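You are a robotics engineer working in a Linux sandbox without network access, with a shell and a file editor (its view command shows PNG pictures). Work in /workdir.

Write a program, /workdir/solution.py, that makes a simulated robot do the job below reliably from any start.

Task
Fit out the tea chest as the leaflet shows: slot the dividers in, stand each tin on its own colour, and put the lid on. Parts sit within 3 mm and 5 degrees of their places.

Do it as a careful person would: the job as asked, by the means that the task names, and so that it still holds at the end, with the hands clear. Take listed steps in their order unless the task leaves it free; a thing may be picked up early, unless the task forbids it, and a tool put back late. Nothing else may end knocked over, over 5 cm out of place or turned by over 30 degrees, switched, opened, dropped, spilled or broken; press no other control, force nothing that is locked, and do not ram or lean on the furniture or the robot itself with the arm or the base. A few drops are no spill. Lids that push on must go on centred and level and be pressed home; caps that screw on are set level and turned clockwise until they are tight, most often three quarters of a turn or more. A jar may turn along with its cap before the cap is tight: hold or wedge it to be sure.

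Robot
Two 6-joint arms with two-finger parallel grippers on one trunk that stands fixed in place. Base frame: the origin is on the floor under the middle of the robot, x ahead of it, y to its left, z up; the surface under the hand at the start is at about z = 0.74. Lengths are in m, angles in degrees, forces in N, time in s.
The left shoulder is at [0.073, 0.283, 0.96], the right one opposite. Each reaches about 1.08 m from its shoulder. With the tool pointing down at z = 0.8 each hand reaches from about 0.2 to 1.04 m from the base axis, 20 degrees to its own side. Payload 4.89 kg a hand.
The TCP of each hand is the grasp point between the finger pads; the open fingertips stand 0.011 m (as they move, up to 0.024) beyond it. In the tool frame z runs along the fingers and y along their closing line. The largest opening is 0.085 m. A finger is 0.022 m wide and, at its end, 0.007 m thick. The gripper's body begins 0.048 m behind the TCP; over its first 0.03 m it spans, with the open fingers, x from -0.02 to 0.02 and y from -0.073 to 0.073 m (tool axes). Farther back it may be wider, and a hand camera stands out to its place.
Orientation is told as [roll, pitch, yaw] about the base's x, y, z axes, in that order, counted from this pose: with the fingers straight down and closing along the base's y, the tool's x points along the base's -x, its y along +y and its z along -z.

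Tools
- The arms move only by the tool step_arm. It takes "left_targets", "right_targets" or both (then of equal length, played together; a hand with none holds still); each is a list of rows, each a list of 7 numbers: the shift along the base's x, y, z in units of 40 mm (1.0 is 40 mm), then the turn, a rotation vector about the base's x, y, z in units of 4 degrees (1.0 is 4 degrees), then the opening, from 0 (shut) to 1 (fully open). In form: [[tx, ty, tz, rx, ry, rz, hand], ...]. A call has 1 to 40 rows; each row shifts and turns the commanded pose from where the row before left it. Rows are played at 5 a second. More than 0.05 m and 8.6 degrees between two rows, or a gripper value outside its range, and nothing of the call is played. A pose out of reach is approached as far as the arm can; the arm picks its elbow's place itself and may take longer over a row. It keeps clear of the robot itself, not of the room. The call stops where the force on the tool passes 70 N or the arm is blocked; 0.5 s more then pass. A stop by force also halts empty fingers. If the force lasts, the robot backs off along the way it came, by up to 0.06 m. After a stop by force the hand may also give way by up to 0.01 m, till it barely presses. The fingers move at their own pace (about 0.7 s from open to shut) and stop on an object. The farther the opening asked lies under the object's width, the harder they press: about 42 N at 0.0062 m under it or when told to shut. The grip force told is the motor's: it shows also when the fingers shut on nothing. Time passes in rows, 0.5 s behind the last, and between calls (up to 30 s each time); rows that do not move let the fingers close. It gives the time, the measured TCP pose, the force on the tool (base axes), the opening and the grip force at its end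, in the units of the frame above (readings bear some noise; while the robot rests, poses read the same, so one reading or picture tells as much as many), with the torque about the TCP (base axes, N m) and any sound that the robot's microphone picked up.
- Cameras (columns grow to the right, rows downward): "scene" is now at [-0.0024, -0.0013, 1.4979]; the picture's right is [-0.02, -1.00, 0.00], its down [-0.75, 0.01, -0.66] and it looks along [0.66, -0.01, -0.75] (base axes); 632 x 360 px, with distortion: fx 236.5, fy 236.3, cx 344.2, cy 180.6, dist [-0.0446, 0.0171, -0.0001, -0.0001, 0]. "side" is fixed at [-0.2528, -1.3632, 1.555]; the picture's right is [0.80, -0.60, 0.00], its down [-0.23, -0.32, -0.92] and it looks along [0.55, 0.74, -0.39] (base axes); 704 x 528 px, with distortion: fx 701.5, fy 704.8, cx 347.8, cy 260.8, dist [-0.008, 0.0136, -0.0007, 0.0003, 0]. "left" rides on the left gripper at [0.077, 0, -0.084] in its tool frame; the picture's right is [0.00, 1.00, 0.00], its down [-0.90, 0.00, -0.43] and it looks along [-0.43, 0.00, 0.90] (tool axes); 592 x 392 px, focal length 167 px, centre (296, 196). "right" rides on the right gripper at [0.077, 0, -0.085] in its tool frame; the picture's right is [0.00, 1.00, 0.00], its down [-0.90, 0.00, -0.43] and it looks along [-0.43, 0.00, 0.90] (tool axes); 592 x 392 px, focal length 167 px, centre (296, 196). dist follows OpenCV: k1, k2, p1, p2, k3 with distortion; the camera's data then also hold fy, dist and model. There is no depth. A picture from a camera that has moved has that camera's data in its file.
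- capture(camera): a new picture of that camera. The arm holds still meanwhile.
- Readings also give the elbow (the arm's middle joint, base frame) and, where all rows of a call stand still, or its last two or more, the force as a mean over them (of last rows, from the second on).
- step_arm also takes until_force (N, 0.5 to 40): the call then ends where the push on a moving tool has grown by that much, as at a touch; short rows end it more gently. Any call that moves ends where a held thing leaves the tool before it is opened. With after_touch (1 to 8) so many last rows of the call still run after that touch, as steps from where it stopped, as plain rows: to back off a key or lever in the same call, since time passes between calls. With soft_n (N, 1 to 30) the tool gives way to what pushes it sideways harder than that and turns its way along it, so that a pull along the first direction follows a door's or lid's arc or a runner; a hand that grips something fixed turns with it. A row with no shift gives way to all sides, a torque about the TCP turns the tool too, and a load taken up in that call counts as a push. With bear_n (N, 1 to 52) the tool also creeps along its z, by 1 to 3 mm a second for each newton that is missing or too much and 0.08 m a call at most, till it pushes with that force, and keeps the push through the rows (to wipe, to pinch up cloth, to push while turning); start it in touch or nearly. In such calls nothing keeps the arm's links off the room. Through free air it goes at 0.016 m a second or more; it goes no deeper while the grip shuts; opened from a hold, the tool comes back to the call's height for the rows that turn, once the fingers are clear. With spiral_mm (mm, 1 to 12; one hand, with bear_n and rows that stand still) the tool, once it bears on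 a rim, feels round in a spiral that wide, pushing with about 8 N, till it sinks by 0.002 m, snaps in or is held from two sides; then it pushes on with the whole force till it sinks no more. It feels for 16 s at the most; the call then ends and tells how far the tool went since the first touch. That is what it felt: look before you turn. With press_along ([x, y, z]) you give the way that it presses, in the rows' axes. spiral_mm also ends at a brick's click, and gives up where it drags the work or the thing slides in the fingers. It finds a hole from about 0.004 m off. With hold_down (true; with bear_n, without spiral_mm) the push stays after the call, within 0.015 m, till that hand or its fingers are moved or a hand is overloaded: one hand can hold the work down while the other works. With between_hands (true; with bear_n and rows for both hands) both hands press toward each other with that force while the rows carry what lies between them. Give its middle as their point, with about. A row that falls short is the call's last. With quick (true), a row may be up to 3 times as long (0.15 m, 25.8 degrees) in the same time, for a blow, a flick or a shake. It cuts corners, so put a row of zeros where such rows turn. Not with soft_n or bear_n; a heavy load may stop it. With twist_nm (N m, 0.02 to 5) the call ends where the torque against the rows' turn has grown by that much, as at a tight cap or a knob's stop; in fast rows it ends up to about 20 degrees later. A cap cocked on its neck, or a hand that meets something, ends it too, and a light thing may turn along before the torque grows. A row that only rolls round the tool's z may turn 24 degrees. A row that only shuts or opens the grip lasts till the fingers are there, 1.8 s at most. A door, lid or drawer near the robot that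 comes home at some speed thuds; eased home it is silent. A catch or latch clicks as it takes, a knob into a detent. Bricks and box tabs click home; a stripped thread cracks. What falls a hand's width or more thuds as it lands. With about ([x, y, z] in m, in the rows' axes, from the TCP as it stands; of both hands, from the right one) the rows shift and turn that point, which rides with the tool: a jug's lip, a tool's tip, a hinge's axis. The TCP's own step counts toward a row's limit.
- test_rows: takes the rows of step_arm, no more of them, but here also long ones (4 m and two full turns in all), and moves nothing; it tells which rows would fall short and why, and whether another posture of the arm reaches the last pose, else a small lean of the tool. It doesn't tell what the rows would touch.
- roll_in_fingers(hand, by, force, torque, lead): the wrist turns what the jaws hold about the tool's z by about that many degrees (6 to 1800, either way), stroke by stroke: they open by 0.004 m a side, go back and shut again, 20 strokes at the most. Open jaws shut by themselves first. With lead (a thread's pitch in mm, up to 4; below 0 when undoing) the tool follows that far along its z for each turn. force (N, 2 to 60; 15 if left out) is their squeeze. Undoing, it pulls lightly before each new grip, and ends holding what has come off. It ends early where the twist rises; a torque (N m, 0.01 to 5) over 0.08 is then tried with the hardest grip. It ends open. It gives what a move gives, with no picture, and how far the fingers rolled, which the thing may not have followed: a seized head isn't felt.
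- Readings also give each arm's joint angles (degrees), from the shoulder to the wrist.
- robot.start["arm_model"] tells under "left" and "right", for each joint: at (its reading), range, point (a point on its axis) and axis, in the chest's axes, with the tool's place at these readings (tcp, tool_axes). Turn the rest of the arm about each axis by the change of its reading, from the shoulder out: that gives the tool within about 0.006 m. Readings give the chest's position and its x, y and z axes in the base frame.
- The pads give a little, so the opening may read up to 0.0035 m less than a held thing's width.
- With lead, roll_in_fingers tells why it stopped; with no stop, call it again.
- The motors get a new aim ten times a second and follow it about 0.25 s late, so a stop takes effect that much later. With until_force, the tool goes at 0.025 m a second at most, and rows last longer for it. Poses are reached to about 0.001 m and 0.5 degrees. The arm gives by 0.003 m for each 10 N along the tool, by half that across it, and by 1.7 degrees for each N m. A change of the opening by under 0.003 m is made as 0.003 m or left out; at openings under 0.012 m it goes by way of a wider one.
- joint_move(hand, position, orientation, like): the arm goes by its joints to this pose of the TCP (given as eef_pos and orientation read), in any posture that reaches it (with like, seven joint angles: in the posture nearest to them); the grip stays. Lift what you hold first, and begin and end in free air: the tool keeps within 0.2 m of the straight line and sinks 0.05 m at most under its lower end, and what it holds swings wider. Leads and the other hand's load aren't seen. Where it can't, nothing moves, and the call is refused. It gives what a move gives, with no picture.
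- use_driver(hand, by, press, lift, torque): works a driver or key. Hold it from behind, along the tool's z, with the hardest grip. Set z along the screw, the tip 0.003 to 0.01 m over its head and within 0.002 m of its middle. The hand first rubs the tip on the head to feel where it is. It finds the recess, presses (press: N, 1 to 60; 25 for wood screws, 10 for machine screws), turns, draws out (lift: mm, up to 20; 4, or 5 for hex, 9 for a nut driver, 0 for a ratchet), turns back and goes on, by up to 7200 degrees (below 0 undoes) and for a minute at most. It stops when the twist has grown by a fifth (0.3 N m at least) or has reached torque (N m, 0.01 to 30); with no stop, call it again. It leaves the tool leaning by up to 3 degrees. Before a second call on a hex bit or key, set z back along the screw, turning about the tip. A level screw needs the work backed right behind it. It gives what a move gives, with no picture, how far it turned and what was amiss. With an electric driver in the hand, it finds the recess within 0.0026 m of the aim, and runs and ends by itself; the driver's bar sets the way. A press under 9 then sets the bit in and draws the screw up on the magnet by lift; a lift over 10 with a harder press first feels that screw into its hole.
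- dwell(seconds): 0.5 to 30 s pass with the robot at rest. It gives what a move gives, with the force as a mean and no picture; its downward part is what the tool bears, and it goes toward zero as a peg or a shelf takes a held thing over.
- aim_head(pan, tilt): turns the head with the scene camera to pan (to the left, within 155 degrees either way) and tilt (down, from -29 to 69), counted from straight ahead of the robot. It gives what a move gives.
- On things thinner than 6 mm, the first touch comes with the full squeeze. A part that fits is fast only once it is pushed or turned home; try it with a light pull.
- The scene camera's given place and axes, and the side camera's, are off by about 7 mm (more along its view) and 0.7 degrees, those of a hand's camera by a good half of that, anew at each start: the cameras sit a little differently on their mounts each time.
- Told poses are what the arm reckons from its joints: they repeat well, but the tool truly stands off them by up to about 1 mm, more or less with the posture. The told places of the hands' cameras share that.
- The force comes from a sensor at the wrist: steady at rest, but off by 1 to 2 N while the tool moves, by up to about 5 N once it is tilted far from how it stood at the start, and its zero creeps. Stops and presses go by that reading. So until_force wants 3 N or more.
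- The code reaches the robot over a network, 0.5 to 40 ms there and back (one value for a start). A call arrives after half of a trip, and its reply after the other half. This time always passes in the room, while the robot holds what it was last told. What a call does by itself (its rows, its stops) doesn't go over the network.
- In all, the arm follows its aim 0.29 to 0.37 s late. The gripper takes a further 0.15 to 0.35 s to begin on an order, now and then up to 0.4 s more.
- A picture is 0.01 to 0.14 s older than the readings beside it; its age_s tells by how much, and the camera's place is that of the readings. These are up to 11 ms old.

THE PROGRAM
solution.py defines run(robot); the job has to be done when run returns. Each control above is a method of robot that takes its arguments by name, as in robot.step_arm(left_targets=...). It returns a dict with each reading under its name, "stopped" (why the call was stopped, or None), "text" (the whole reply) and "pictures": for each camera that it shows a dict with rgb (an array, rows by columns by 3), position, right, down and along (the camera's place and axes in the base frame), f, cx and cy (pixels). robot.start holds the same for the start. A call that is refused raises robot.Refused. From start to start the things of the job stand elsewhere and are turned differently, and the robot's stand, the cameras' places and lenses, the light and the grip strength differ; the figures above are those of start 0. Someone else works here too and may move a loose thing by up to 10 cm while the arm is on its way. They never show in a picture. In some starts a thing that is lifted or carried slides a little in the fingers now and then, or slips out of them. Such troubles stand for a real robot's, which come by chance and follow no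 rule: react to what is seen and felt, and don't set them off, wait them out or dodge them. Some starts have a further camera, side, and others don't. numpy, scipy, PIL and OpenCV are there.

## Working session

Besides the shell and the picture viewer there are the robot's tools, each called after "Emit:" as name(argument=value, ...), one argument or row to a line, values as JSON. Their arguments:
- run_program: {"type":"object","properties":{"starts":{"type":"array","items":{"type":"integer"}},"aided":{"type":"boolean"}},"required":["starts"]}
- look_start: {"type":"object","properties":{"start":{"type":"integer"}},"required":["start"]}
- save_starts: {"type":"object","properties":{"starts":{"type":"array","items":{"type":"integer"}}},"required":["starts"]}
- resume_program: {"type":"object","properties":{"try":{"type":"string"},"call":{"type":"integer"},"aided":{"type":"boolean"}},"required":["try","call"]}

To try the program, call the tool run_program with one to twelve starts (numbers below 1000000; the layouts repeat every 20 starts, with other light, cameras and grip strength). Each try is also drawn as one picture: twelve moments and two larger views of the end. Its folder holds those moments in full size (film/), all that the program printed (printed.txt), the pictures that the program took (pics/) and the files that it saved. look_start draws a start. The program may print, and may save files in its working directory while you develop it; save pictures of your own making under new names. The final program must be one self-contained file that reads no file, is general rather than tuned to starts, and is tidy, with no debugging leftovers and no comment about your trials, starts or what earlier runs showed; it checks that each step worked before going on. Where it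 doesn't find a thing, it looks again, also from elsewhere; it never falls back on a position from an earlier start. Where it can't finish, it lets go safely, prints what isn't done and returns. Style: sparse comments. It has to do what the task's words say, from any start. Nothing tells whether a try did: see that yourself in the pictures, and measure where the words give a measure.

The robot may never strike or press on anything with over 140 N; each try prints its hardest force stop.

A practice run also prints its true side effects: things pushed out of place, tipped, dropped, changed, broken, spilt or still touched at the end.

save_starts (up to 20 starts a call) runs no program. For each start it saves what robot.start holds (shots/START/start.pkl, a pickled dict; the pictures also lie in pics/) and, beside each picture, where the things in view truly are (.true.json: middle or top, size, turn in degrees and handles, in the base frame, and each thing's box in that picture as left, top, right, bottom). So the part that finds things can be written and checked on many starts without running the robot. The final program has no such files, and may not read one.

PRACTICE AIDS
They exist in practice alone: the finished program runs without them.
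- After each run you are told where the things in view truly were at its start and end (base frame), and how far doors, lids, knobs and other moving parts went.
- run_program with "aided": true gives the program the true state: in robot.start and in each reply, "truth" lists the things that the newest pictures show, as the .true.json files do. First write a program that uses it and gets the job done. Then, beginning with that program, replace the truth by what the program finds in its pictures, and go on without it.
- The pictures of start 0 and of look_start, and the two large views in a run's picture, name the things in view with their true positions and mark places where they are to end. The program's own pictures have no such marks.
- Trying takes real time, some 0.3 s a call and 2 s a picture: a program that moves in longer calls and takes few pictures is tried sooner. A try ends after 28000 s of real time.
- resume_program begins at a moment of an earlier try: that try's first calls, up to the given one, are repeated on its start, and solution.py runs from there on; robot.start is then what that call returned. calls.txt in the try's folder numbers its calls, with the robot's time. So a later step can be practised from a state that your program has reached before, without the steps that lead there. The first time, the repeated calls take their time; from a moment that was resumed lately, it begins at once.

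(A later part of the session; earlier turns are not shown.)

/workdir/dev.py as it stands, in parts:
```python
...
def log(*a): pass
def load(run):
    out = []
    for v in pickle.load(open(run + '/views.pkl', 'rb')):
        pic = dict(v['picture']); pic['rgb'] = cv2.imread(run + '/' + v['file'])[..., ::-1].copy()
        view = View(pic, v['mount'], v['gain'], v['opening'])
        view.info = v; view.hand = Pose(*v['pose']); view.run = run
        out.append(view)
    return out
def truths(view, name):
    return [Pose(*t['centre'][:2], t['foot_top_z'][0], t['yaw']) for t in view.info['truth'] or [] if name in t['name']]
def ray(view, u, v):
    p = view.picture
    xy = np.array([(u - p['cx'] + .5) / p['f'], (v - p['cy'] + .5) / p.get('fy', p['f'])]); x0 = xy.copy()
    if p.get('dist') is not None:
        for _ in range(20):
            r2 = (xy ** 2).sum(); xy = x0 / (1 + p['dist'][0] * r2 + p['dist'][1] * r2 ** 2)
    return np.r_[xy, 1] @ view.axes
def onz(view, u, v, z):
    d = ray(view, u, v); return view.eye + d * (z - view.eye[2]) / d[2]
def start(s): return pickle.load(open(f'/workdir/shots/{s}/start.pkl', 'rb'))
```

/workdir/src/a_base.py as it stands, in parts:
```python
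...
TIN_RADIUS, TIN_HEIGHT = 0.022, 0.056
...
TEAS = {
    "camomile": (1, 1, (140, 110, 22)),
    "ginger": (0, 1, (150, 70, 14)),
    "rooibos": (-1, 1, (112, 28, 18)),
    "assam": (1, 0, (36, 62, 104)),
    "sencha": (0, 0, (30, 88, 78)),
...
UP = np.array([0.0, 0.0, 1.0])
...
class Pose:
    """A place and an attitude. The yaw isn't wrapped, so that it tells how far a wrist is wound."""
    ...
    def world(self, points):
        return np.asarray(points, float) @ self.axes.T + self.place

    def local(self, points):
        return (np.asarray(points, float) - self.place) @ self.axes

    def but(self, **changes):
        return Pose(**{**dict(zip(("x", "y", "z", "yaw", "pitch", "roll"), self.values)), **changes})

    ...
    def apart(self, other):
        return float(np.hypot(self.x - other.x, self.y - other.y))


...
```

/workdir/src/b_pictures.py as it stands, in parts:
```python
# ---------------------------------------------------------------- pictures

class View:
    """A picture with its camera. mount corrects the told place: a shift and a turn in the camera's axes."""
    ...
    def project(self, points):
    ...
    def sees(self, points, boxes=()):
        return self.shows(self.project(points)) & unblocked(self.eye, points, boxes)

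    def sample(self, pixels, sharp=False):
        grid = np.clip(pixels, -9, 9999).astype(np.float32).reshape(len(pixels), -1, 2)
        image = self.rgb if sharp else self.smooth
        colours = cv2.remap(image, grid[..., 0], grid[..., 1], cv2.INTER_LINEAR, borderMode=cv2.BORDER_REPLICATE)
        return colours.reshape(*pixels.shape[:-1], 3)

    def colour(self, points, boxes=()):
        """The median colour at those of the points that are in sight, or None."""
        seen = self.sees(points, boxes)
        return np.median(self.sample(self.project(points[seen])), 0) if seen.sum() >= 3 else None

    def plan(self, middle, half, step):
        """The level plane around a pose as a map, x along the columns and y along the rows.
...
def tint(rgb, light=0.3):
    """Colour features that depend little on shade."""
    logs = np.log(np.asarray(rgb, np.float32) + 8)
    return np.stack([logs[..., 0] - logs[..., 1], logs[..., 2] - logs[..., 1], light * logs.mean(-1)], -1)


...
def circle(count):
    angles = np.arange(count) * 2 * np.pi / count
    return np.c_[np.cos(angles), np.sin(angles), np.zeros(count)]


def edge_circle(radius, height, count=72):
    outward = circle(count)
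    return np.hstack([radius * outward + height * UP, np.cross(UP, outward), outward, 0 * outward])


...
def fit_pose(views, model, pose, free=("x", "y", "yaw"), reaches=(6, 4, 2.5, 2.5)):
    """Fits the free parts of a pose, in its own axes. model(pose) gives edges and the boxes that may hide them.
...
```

View /workdir/v/a.png

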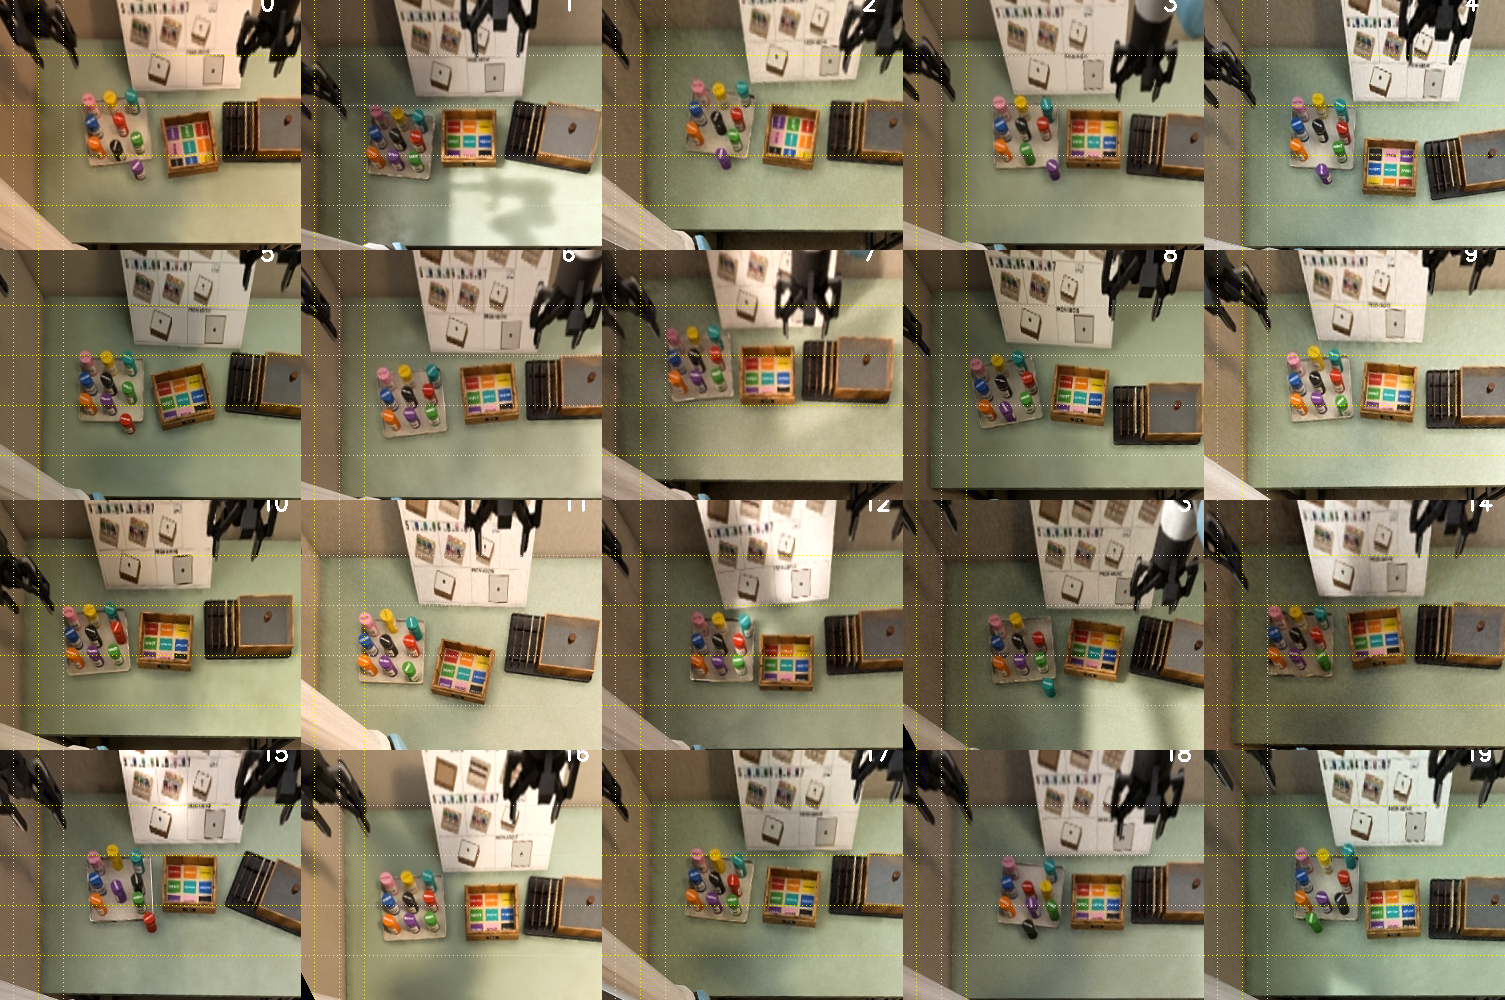

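View /workdir/v/b.png

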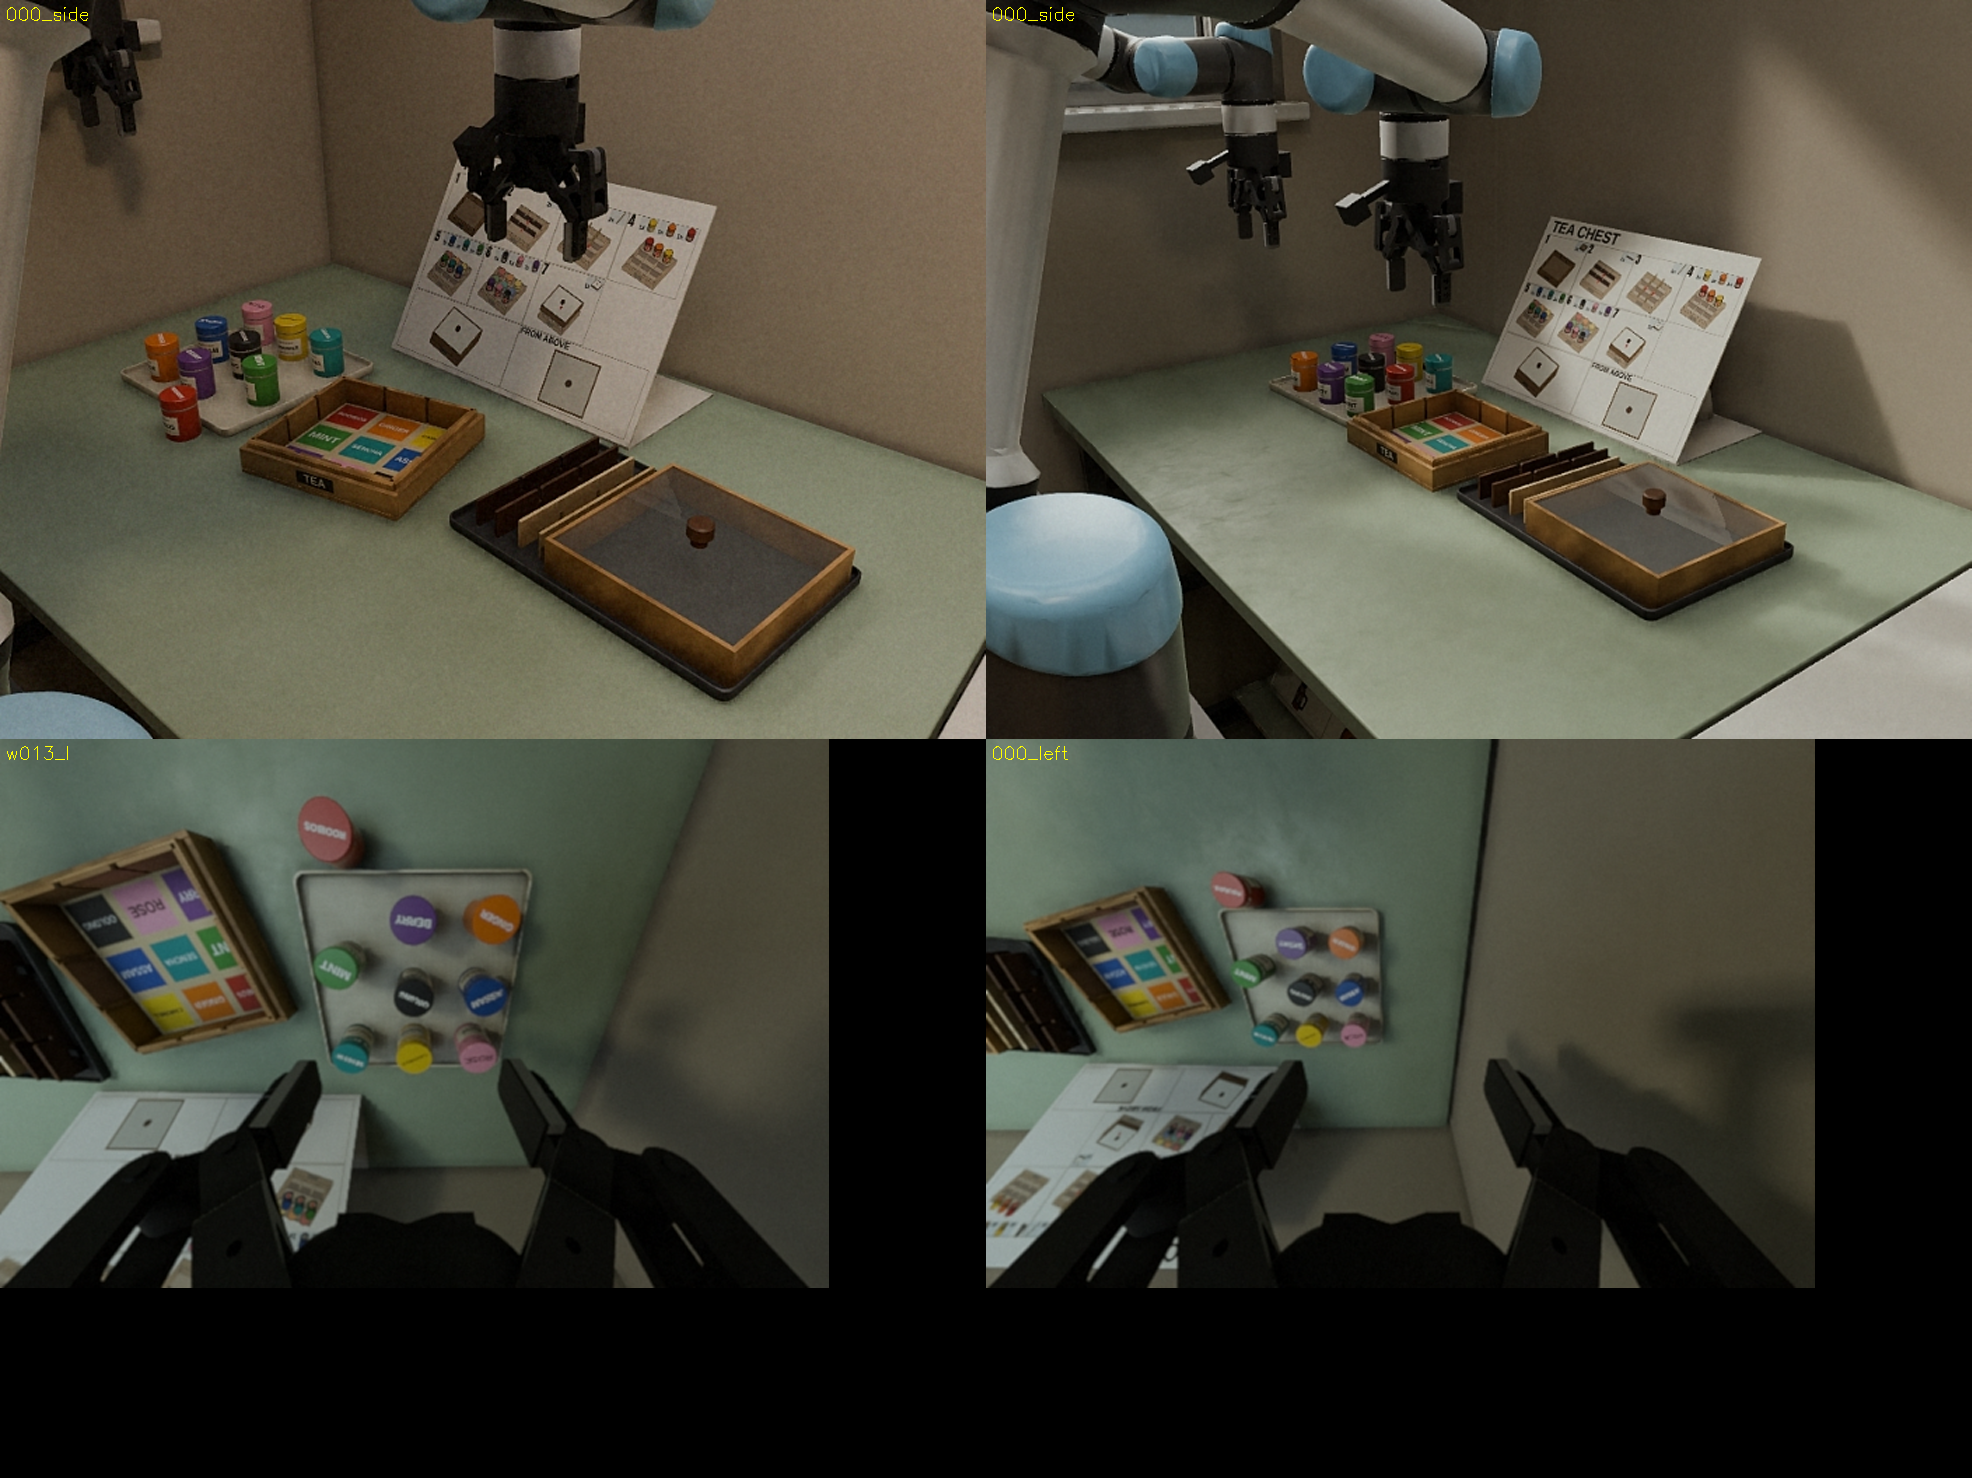

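```bash
cd /workdir && python3 - <<'E'
from dev import *
def crop(im,x0,y0,w,h,k):
    c=cv2.resize(np.clip(im[y0:y0+h,x0:x0+w,::-1]*1.3,0,255).astype(np.uint8),None,fx=k,fy=k,interpolation=cv2.INTER_CUBIC)
    for x in range((x0//20+1)*20,x0+w,20): cv2.putText(c,str(x),(int((x-x0+.5)*k),12),0,.4,(0,255,255)); c[14:20,int((x-x0+.5)*k)]=(0,255,255)
    for y in range((y0//20+1)*20,y0+h,20): cv2.putText(c,str(y),(8,int((y-y0+.5)*k)),0,.4,(0,255,255)); c[int((y-y0+.5)*k),:6]=(0,255,255)
    return c
rows=[]
for s in (7,0):
    p=start(s)['pictures']
    rows.append(np.hstack([crop(p['scene']['rgb'],0,0,240,130,4),crop(p['side']['rgb'],40,0 if s==7 else 20,240,130,4)]))
cv2.imwrite('v/a.png',np.vstack(rows))
E
```

```text
(no output)
```

View /workdir/v/a.png

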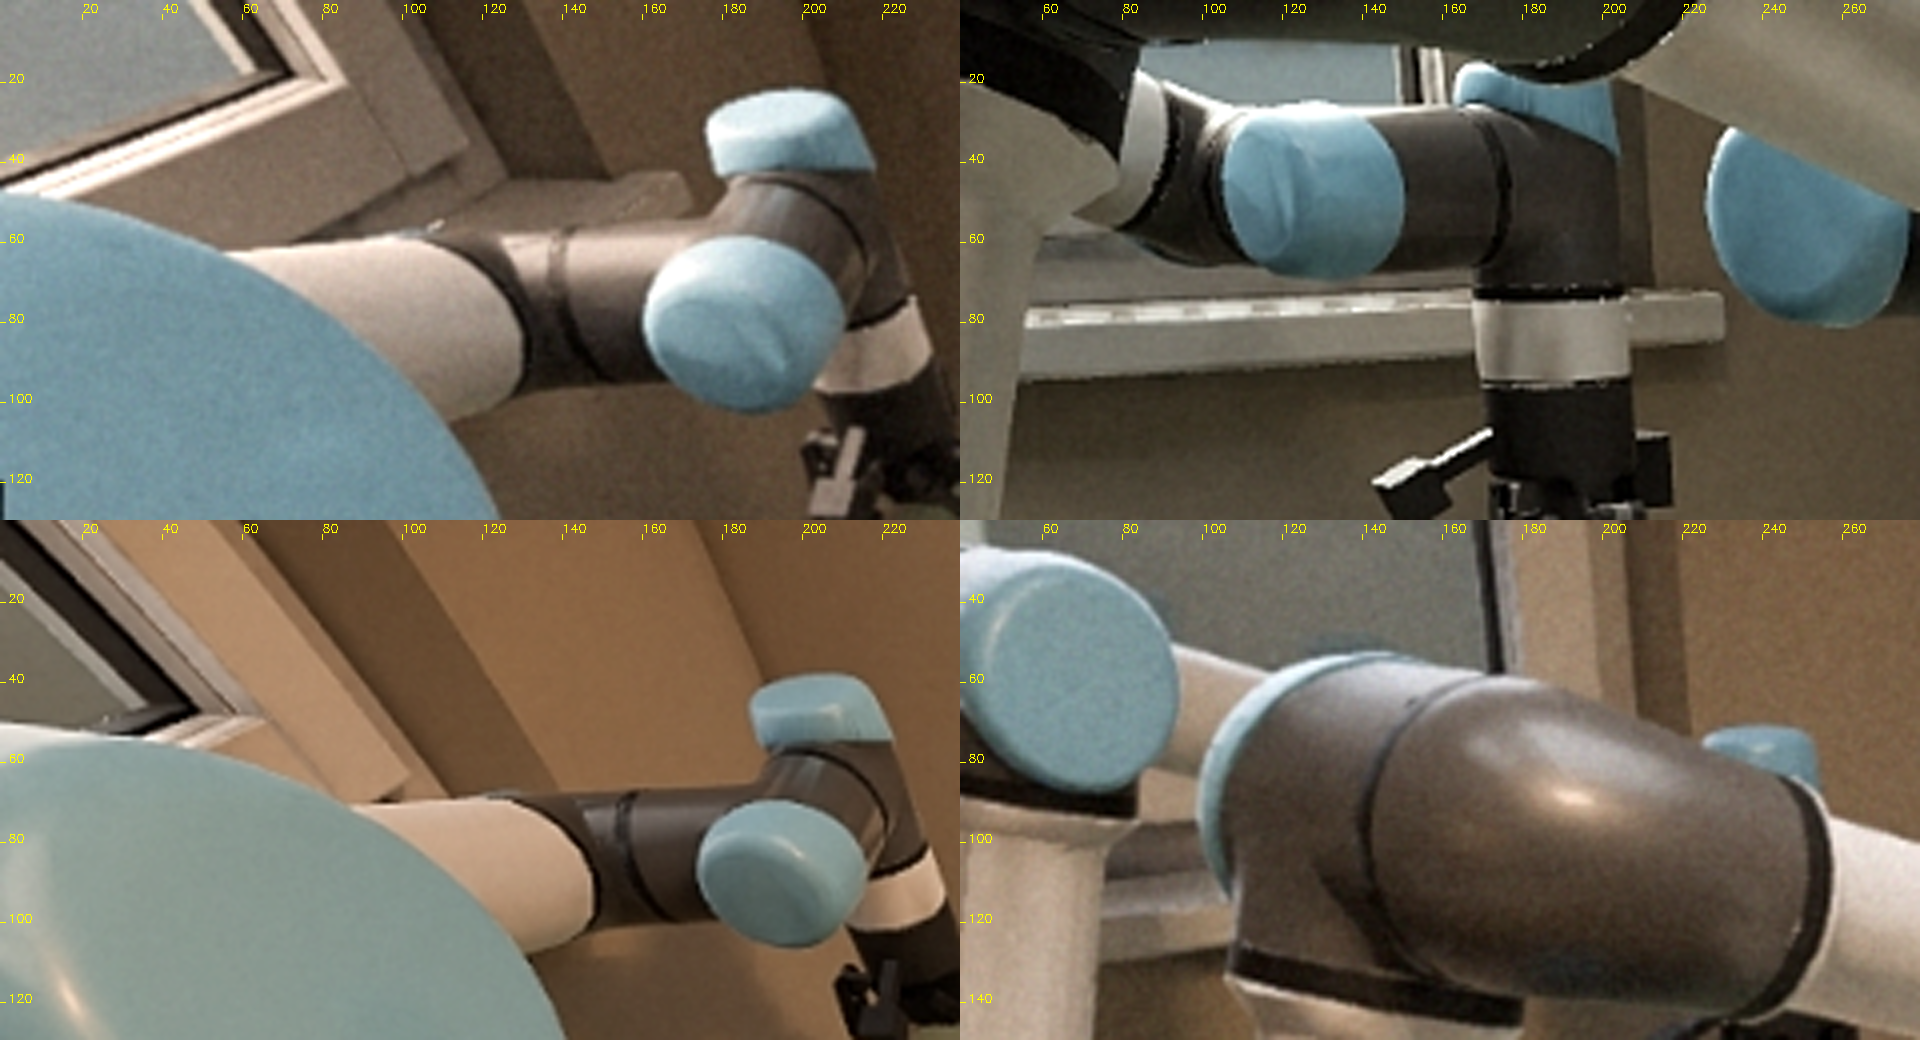

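```bash
cd /workdir && python3 - <<'E'
from dev import *
p=start(7)['pictures']; a,b=View(p['scene']),View(p['side'])
def tri(obs):
    A=np.zeros((3,3));B=np.zeros(3)
    for v,u,w in obs:
        d=ray(v,u,w);d/=np.linalg.norm(d);M=np.eye(3)-np.outer(d,d);A+=M;B+=M@v.eye
    X=np.linalg.solve(A,B); return X,[v.project(X)-(u,w) for v,u,w in obs]
X,e=tri([(a,169,43.5),(b,230,73.5)]);print('sill corner top',X,e)
d=ray(b,230,84.5);print('bottom',b.eye+d*(X[1]-b.eye[1])/d[1])
print('wall/sill junction',onz(a,152,44.5,X[2]), 'recess', onz(a,125,44.5,X[2]))
def search_wall(view, table):
    points, rgb, valid = view.plan(Pose(0.65, 0.62, table), 0.3, 0.003)
    redness = cv2.GaussianBlur(tint(rgb)[..., 0], (0, 0), 1)
    rise = np.clip(np.roll(redness, -3, 0) - np.roll(redness, 3, 0), -0.1, 0.25) * valid
    best=(-1,)
    cols=np.arange(201)
    for yaw in np.arange(-8,8.1,0.5):
        sh=np.round((cols-100)*np.tan(np.radians(yaw))).astype(int)
        rows=np.arange(70,140)
        sc=rise[rows[:,None]+sh,cols].mean(1)
        k=np.convolve(sc,np.ones(5)/5,'same').argmax()
        if sc[k]>best[0]: best=(sc[k],points[rows[k],100,1],yaw)
    return best
for s in range(2,10):
    for v in load(f'runs/008_start{s}'):
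        if v.info['tag'][0]=='tin survey': print(s,np.array(search_wall(v,0.74)),end=' | ')
    print(np.array(search_wall(View(start(s)['pictures']['scene']),0.74)), np.array(search_wall(View(start(s)['pictures']['left'],opening=.085),0.74)))
for s in range(20):
    st=start(s); T=[t for f in glob.glob(f'shots/{s}/pics/*scene.true.json') for t in json.load(open(f))['things'] if 'tin' in t['name']]
    w=search_wall(View(st['pictures']['left'],opening=.085),0.74)
    gap=min(w[1]+(t['centre'][0]-.65)*np.tan(np.radians(w[2]))-t['centre'][1] for t in T)
    print(s,np.array(w),'min tin gap %.3f'%gap, st['left_eef_pos'], 'start gap %.3f'%(w[1]-st['left_eef_pos'][1]))
E
```

```text
sill corner top [0.7792 0.6432 1.1774] [array([-0.2139,  4.1651]), array([ 2.358 , -4.3563])]
bottom [0.7706 0.6432 1.1413]
wall/sill junction [0.7986 0.7121 1.1774] recess [0.7909 0.8    1.1774]
2 [ 0.1054  0.581  -0.5   ] | 2 [0.108 0.581 0.5  ] | 2 [0.1223 0.581  0.    ] | [0.1311 0.572  0.    ] [0.1512 0.59   0.    ]
3 [0.1025 0.584  1.    ] | 3 [0.1077 0.581  0.5   ] | 3 [0.1208 0.581  0.5   ] | [0.1307 0.59   0.5   ] [ 0.0878  0.587  -0.5   ]
4 [0.1048 0.584  0.    ] | 4 [0.1059 0.584  0.    ] | 4 [0.117 0.584 0.5  ] | [0.1223 0.59   0.    ] [0.0779 0.581  0.    ]
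5 [0.0913 0.584  0.    ] | 5 [0.0957 0.584  0.    ] | 5 [0.1078 0.584  0.5   ] | [ 0.1446  0.575  -0.5   ] [0.1436 0.584  0.5   ]
6 [0.0998 0.584  0.    ] | 6 [0.103 0.584 0.   ] | 6 [0.1177 0.584  0.    ] | [ 0.1373  0.587  -0.5   ] [0.0831 0.59   0.5   ]
7 [0.091 0.683 0.   ] | 7 [0.0936 0.683  0.    ] | 7 [0.1046 0.683  0.    ] | [ 0.1045  0.68   -0.5   ] [0.0944 0.68   0.    ]
8 [0.104 0.632 0.5  ] | 8 [0.108 0.632 0.5  ] | 8 [0.1183 0.632  0.    ] | [0.1474 0.641  0.    ] [0.0821 0.632  0.    ]
9 [0.1029 0.581  0.    ] | 9 [0.1044 0.584  0.    ] | 9 [0.1178 0.581  0.5   ] | [0.1471 0.578  0.    ] [0.1045 0.578  0.    ]
0 [0.0991 0.587  0.    ] min tin gap 0.231 [0.6413, 0.3398, 0.9903] start gap 0.247
1 [0.0888 0.689  0.5   ] min tin gap 0.249 [0.4901, 0.4253, 1.0183] start gap 0.264
2 [0.1512 0.59   0.    ] min tin gap 0.218 [0.6097, 0.4742, 1.0148] start gap 0.116
3 [ 0.0878  0.587  -0.5   ] min tin gap 0.251 [0.5225, 0.394, 1.0147] start gap 0.193
4 [0.0779 0.581  0.    ] min tin gap 0.234 [0.4978, 0.3802, 1.0357] start gap 0.201
5 [0.1436 0.584  0.5   ] min tin gap 0.196 [0.5973, 0.4654, 1.075] start gap 0.119
6 [0.0831 0.59   0.5   ] min tin gap 0.202 [0.5177, 0.407, 1.0565] start gap 0.183
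7 [0.0944 0.68   0.    ] min tin gap 0.238 [0.5629, 0.398, 1.0105] start gap 0.282
8 [0.0821 0.632  0.    ] min tin gap 0.216 [0.4724, 0.4097, 1.0737] start gap 0.222
9 [0.1045 0.578  0.    ] min tin gap 0.211 [0.6055, 0.3587, 1.0225] start gap 0.219
10 [0.0823 0.68   0.    ] min tin gap 0.215 [0.5081, 0.415, 1.0225] start gap 0.265
11 [0.0935 0.686  0.    ] min tin gap 0.217 [0.6006, 0.5107, 1.0453] start gap 0.175
12 [0.1398 0.587  0.    ] min tin gap 0.240 [0.6299, 0.4762, 1.0102] start gap 0.111
13 [ 0.1242  0.581  -0.5   ] min tin gap 0.228 [0.6161, 0.3422, 1.0855] start gap 0.239
14 [0.093 0.644 0.5  ] min tin gap 0.205 [0.4727, 0.3706, 1.0903] start gap 0.273
15 [0.0854 0.587  0.    ] min tin gap 0.235 [0.5302, 0.341, 1.0593] start gap 0.246
16 [0.0854 0.581  0.    ] min tin gap 0.196 [0.52, 0.3261, 1.0709] start gap 0.255
17 [0.1606 0.587  0.5   ] min tin gap 0.204 [0.6237, 0.4864, 1.0188] start gap 0.101
18 [ 0.1016  0.584  -0.5   ] min tin gap 0.245 [0.5694, 0.345, 1.0637] start gap 0.239
19 [0.1241 0.581  0.    ] min tin gap 0.245 [0.5811, 0.2948, 1.0932] start gap 0.286
```

```bash
cd /workdir && cat > src/e_tins.py <<'E'
# ---------------------------------------------------------------- the tins

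def search_discs(view, near, half, radius=TIN_RADIUS, step=0.00125):
    """Poses of the level discs of this radius in the plane around a pose, with their scores, the clearest first."""
    points, rgb, valid = view.plan(near, half + radius, step)
    logs = np.log(cv2.GaussianBlur(rgb, (0, 0), 1) + 20)
    dy, dx = np.gradient(logs, axis=(0, 1))
    slope = ((dx + 1j * dy) ** 2).sum(-1) * valid / ((dx ** 2 + dy ** 2).sum(-1) + 0.03 ** 2)
    axis = np.arange(-round(radius / step) - 2, round(radius / step) + 3)
    offset = axis + 1j * axis[:, None]
    ring = np.exp(-0.5 * ((np.abs(offset) - radius / step) / 0.6) ** 2 + 2j * np.angle(offset))
    ring /= np.abs(ring).sum()
    score = sum(cv2.filter2D(part(slope).astype(np.float32), -1, part(ring).astype(np.float32),
                             borderType=cv2.BORDER_CONSTANT) for part in (np.real, np.imag))
    peaks = (score > 0.3) & (score >= cv2.dilate(score, (np.abs(offset) < radius / step).astype(np.uint8)))
    return sorted(((Pose(*point), float(s)) for point, s in zip(points[peaks], score[peaks])), key=lambda d: -d[1])


def top_colour(view, tin):
    return view.colour(tin.world(np.vstack([radius * circle(36) for radius in (0.015, 0.018)]) + UP * TIN_HEIGHT))


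def tin_model(pose):
    return edge_circle(TIN_RADIUS, TIN_HEIGHT), ()


E
cat > t_tin.py <<'E'
from dev import *
rows=[]
for s in range(2,10):
    for v in load(f'runs/008_start{s}'):
        if not v.info['tag'][0].startswith('tin'): continue
        T={t['name'][:-4]:Pose(*t['centre'][:2],t['foot_top_z'][0],t['yaw']) for t in v.info['truth'] if t['name'].endswith('tin')}
        survey=v.info['tag'][0]=='tin survey'
        near=Pose(0.63,0.3,0.74+0.059) if survey else T[v.info['tag'][1]].but(z=0.799)
        D=search_discs(v,near,0.28 if survey else 0.1)
        good=[];bad=[]
        for p,sc in D:
            k=min(T,key=lambda k:T[k].apart(p))
            if T[k].apart(p)<0.008:
                q,sup=fit_pose([v],tin_model,p.but(z=T[k].z),('x','y'),(3,2,2))
                q3,sup3=fit_pose([v],tin_model,q,('x','y','z'),(2,2))
                c=top_colour(v,q); good.append((k,sc))
                rows.append((s,v.info['tag'][0],k,k==v.info['tag'][-1],sc,sup,(q.place-T[k].place)*1000,(q3.place-T[k].place)*1000,c))
            else: bad.append((round(sc,2),round(T[k].apart(p)*1000)))
        miss=[k for k in T if k not in dict(good) and v.sees(T[k].world(circle(12)*.022+UP*.056)).all() and (survey or T[k].apart(near)<0.09)]
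        if survey or miss: print(s,v.info['tag'][0],len(good),'min %.2f'%min(g[1] for g in good),'bad',bad[:6],'miss',miss)
pickle.dump(rows,open('v/rows.pkl','wb'))
for r in rows:
    if r[3]: print(r[0],r[1],r[2],'%.2f %.2f'%r[4:6],r[6].round(1),r[7].round(1),r[8].round())
E
python3 t_tin.py
```

```text
2 tin survey 9 min 0.34 bad [(0.66, 166), (0.58, 165), (0.57, 163), (0.51, 127), (0.5, 127), (0.46, 203)] miss []
2 tin survey 8 min 0.57 bad [(0.64, 163), (0.59, 162), (0.56, 160), (0.47, 124), (0.46, 199), (0.43, 120)] miss []
2 tin survey 9 min 0.68 bad [(0.64, 178), (0.55, 175), (0.54, 136), (0.52, 176), (0.51, 137), (0.42, 140)] miss []
3 tin survey 9 min 0.38 bad [(0.64, 139), (0.63, 144), (0.57, 105), (0.55, 100), (0.5, 91), (0.44, 129)] miss []
3 tin survey 8 min 0.67 bad [(0.64, 141), (0.63, 133), (0.58, 100), (0.54, 95), (0.45, 45), (0.45, 27)] miss []
3 tin survey 9 min 0.62 bad [(0.63, 157), (0.62, 107), (0.52, 102), (0.52, 105), (0.52, 101), (0.52, 149)] miss []
4 tin survey 8 min 0.65 bad [(0.62, 149), (0.6, 169), (0.57, 110), (0.54, 136), (0.44, 106), (0.4, 191)] miss []
4 tin survey 9 min 0.45 bad [(0.62, 146), (0.56, 104), (0.5, 44), (0.47, 103), (0.42, 27), (0.4, 187)] miss []
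4 tin survey 9 min 0.66 bad [(0.61, 160), (0.6, 118), (0.6, 108), (0.51, 172), (0.44, 126), (0.36, 153)] miss []
5 tin survey 9 min 0.50 bad [(0.65, 201), (0.65, 154), (0.65, 148), (0.59, 204), (0.55, 117), (0.51, 105)] miss []
5 tin survey 8 min 0.69 bad [(0.64, 154), (0.59, 113), (0.56, 205), (0.55, 198), (0.55, 153), (0.53, 112)] miss []
5 tin survey 9 min 0.62 bad [(0.65, 169), (0.6, 118), (0.59, 165), (0.58, 215), (0.56, 114), (0.52, 142)] miss []
6 tin survey 9 min 0.76 bad [(0.65, 158), (0.63, 175), (0.53, 134), (0.49, 115), (0.46, 134), (0.45, 200)] miss []
6 tin survey 7 min 0.66 bad [(0.63, 157), (0.63, 167), (0.56, 26), (0.54, 116), (0.52, 131), (0.51, 27)] miss []
6 tin survey 9 min 0.77 bad [(0.64, 183), (0.62, 171), (0.58, 136), (0.55, 121), (0.51, 128), (0.5, 138)] miss []
7 tin survey 9 min 0.46 bad [(0.67, 135), (0.66, 142), (0.63, 187), (0.6, 190), (0.59, 193), (0.57, 94)] miss []
7 tin survey 9 min 0.32 bad [(0.66, 141), (0.64, 138), (0.61, 188), (0.58, 97), (0.56, 188), (0.54, 192)] miss []
7 tin survey 9 min 0.56 bad [(0.66, 150), (0.64, 155), (0.63, 204), (0.59, 204), (0.59, 104), (0.57, 101)] miss []
8 tin survey 9 min 0.40 bad [(0.68, 202), (0.67, 150), (0.65, 151), (0.62, 203), (0.57, 111), (0.57, 107)] miss []
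8 tin survey 9 min 0.73 bad [(0.63, 151), (0.63, 148), (0.62, 201), (0.59, 198), (0.57, 106), (0.55, 197)] miss []
8 tin survey 9 min 0.72 bad [(0.66, 163), (0.63, 165), (0.58, 113), (0.55, 212), (0.54, 108), (0.51, 114)] miss []
9 tin survey 9 min 0.61 bad [(0.63, 139), (0.6, 155), (0.59, 104), (0.56, 114), (0.48, 86), (0.45, 176)] miss []
9 tin survey 9 min 0.60 bad [(0.61, 146), (0.61, 156), (0.55, 112), (0.53, 115), (0.48, 87), (0.43, 176)] miss []
9 tin survey 9 min 0.57 bad [(0.6, 156), (0.58, 117), (0.57, 114), (0.55, 90), (0.54, 170), (0.37, 142)] miss []
2 tin first rooibos 0.96 0.85 [-1.8  0.6  0. ] [-0.8  0.5 -2.4] [109.  30.  17.]
2 tin pre rooibos 0.94 0.68 [-2.3 -0.2  0. ] [-0.2  0.6 -2.7] [93. 18.  4.]
2 tin first oolong 0.97 0.65 [-1.5 -0.2  0. ] [-0.8  0.3 -3.5] [34. 30. 26.]
2 tin pre oolong 0.72 0.75 [-1.6  1.4  0. ] [-1.6  0.1 -1.5] [43. 39. 34.]
2 tin first ginger 0.96 0.71 [-1.2  0.3  0. ] [ 0.3 -0.1 -3.7] [138.  62.   8.]
2 tin pre ginger 0.89 0.67 [-1.3 -0.6  0. ] [ 0.7  0.1 -2.8] [90. 38.  2.]
3 tin first camomile 0.94 0.82 [ 0.3 -0.8  0. ] [ 1.1 -0.5 -2.8] [149. 113.  21.]
3 tin pre camomile 0.84 0.74 [-0.1  0.4  0. ] [ 0.1 -0.  -0.6] [121.  87.  14.]
3 tin first ginger 0.95 0.75 [ 0.8 -1.4  0. ] [ 1.7 -1.  -3.1] [142.  68.  15.]
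3 tin pre ginger 0.91 0.75 [ 0.4 -0.3  0. ] [ 2.  -1.  -2.2] [115.  52.   3.]
3 tin first sencha 0.90 0.79 [ 0.8 -1.1  0. ] [ 1.4 -0.7 -2.4] [ 42. 100.  87.]
3 tin pre sencha 0.90 0.78 [ 0.5 -1.3  0. ] [ 1.4 -0.3 -2.1] [20. 76. 63.]
4 tin first berry 0.79 0.56 [0.  1.8 0. ] [ 1.9  1.1 -5. ] [89. 54. 86.]
4 tin pre berry 0.72 0.69 [0.3 2.2 0. ] [ 0.  -1.  -3.7] [100.  74.  90.]
4 tin first oolong 0.95 0.89 [-0.1  1.4  0. ] [ 0.8  1.2 -2.7] [40. 36. 33.]
4 tin pre oolong 0.82 0.62 [-0.1  0.2  0. ] [ 1.7  2.1 -3.4] [27. 22. 19.]
4 tin first ginger 0.94 0.79 [-0.2  1.7  0. ] [ 0.9  1.4 -3.2] [161.  76.  18.]
4 tin pre ginger 0.97 0.76 [-0.9  0.7  0. ] [-0.1  1.4 -2.5] [145.  65.   4.]
5 tin first ginger 0.93 0.99 [ 0.7 -1.4  0. ] [ 1.3 -1.6 -2. ] [146.  68.  14.]
5 tin pre ginger 0.82 0.93 [ 0.3 -1.   0. ] [ 0.3 -1.   0.1] [110.  58.  15.]
5 tin first assam 0.91 0.89 [ 0.8 -1.4  0. ] [ 1.5 -1.6 -2.2] [33. 55. 88.]
5 tin pre assam 0.87 0.83 [ 0.6 -1.2  0. ] [ 2.1 -1.9 -2.1] [18. 36. 60.]
6 tin first assam 0.94 0.96 [0.5 0.6 0. ] [ 1.   0.5 -1.6] [34. 51. 80.]
6 tin pre assam 0.93 0.85 [-0.2  0.2  0. ] [ 0.9  0.4 -1.7] [18. 35. 58.]
6 tin first sencha 0.91 0.99 [ 0.4 -0.2  0. ] [ 0.7 -0.1 -1.5] [35. 87. 78.]
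6 tin pre sencha 0.91 0.78 [ 0.3 -1.1  0. ] [ 0.9 -0.1 -1.7] [19. 75. 66.]
6 tin first rooibos 0.96 0.94 [ 0.2 -0.3  0. ] [ 0.6 -0.3 -1.6] [138.  40.  27.]
6 tin pre rooibos 0.89 0.79 [ 0.1 -0.8  0. ] [ 1.3 -0.7 -1.7] [100.  20.   5.]
7 tin first ginger 0.94 0.82 [1.2 0.7 0. ] [ 1.8  0.5 -2.4] [113.  52.   6.]
7 tin pre ginger 0.87 0.92 [1.  0.7 0. ] [ 1.4  0.5 -0.9] [85. 36.  1.]
7 tin first assam 0.94 0.92 [0.8 0.6 0. ] [ 1.1  0.5 -1.2] [19. 32. 52.]
7 tin pre assam 0.82 0.97 [ 1.1 -0.4  0. ] [ 1.3  0.1 -1. ] [21. 33. 53.]
7 tin first rooibos 0.95 1.00 [ 1.5 -0.3  0. ] [ 1.8 -0.3 -1. ] [111.  31.  19.]
7 tin pre rooibos 0.80 0.86 [ 1.4 -0.1  0. ] [ 1.7 -0.8 -0.9] [93. 32. 23.]
8 tin first ginger 0.93 0.68 [-0.8 -0.2  0. ] [ 0.8 -0.8 -4.2] [112.  50.   4.]
8 tin pre ginger 0.86 0.83 [-0.2 -1.5  0. ] [-0.2 -0.6 -1.4] [112.  49.   1.]
8 tin first mint 0.93 0.94 [-0.8 -0.8  0. ] [-0.7 -0.8 -0.1] [54. 92. 38.]
8 tin pre mint 0.80 0.81 [-0.7 -0.9  0. ] [-0.  -0.9 -1.1] [32. 60. 18.]
8 tin first assam 0.92 0.85 [-0.1 -1.1  0. ] [ 0.5 -1.4 -2.2] [22. 36. 61.]
8 tin pre assam 0.92 0.92 [-0.5 -1.4  0. ] [ 0.7 -0.8 -2.1] [11. 29. 51.]
9 tin first berry 0.91 0.89 [-1.6  0.5  0. ] [-1.1  0.3 -1.5] [103.  62.  92.]
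9 tin pre berry 0.82 0.75 [-1.7  1.7  0. ] [-0.9  0.5 -1.7] [89. 61. 77.]
9 tin first camomile 0.90 0.79 [-2.  -0.2  0. ] [-0.8 -0.2 -3.1] [162. 122.  41.]
9 tin pre camomile 0.89 0.57 [-3.  -0.6  0. ] [-0.3 -0.2 -3.3] [156. 112.   8.]
9 tin first sencha 0.91 0.79 [-2.3 -0.1  0. ] [-1.5 -0.5 -2.8] [48. 98. 84.]
9 tin pre sencha 0.73 0.83 [-2.1  1.3  0. ] [-1.8  0.3 -1.4] [69. 99. 84.]
```

```bash
cd /workdir && python3 - <<'E'
from dev import *
rows=pickle.load(open('v/rows.pkl','rb'))
im=np.full((900,900,3),255,np.uint8)
F={}
for r in rows:
    if r[8] is None or r[4]<0.55: continue
    t=tint(r[8]); F.setdefault(r[2],[]).append(t)
    p=(int(450+t[0]*350),int(400-t[1]*230))
    c=np.clip(np.array(TEAS[r[2]][2][::-1])*1.5,0,255)
    cv2.circle(im,p,4 if r[1]!='tin pre' else 2,c.tolist(),-1)
for k in TEAS:
    t=tint(np.array(TEAS[k][2])); cv2.drawMarker(im,(int(450+t[0]*350),int(400-t[1]*230)),(0,0,0))
    print(k,np.mean(F[k],0),np.std(F[k],0),t)
cv2.drawMarker(im,(450,400),(0,0,255))
tiles=[]
for s in (2,3,5,7,8,9):
    for v in load(f'runs/008_start{s}'):
        if v.info['tag'][0] not in ('tin first','tin pre'): continue
        t=truths(v,v.info['tag'][1])[0]
        q,_=fit_pose([v],tin_model,t,('x','y'),(4,2,2))
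        ax=np.arange(-50,50)*0.0005; x,y=np.meshgrid(ax,-ax)
        top=v.sample(v.project(q.world(np.stack([x,y,0*x+.056],-1))),True)
        a,z=np.meshgrid(np.radians(np.arange(-270,90,3.6)),np.linspace(.056,0,50))
        P=np.stack([.022*np.cos(a),.022*np.sin(a),z],-1); side=v.sample(v.project(q.world(P)),True)
        e=q.local(v.eye); side*=((np.cos(a)*e[0]+np.sin(a)*e[1])>.022)[...,None]
        tiles.append(np.clip(np.vstack([top,side])*1.6,0,255).astype(np.uint8)[...,::-1])
while len(tiles)%9: tiles.append(0*tiles[0])
m=cv2.resize(np.vstack([np.hstack(tiles[i:i+9]) for i in range(0,len(tiles),9)]),None,fx=1.5,fy=1.5)
cv2.imwrite('v/a.png',np.hstack([im[:,150:850],m]))
E
```

```text
camomile [ 0.2848 -1.7495  1.2709] [0.0164 0.353  0.0684] [ 0.2265 -1.3695  1.3169]
ginger [ 0.6778 -1.1799  1.2385] [0.0637 0.453  0.0951] [ 0.7059 -1.2657  1.251 ]
rooibos [ 0.8885 -0.2938  1.2772] [0.2323 0.1893 0.1004] [ 1.204  -0.3254  1.1629]
assam [-0.4389  0.3998  1.1799] [0.1399 0.0646 0.0663] [-0.4643  0.47    1.2751]
sencha [-0.7552 -0.1227  1.2933] [0.2537 0.0219 0.0655] [-0.9268 -0.11    1.2656]
mint [-0.2591 -0.5198  1.3407] [0.09   0.1231 0.0606] [-0.5108 -0.9163  1.2072]
oolong [ 0.1075 -0.1191  1.1193] [0.0273 0.0281 0.0843] [ 0.0541 -0.0572  1.0747]
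rose [ 0.5156 -0.0071  1.3816] [0.033  0.029  0.0519] [0.4838 0.0435 1.4027]
berry [0.3627 0.2897 1.3271] [0.0649 0.0955 0.0506] [0.5754 0.636  1.1962]
```

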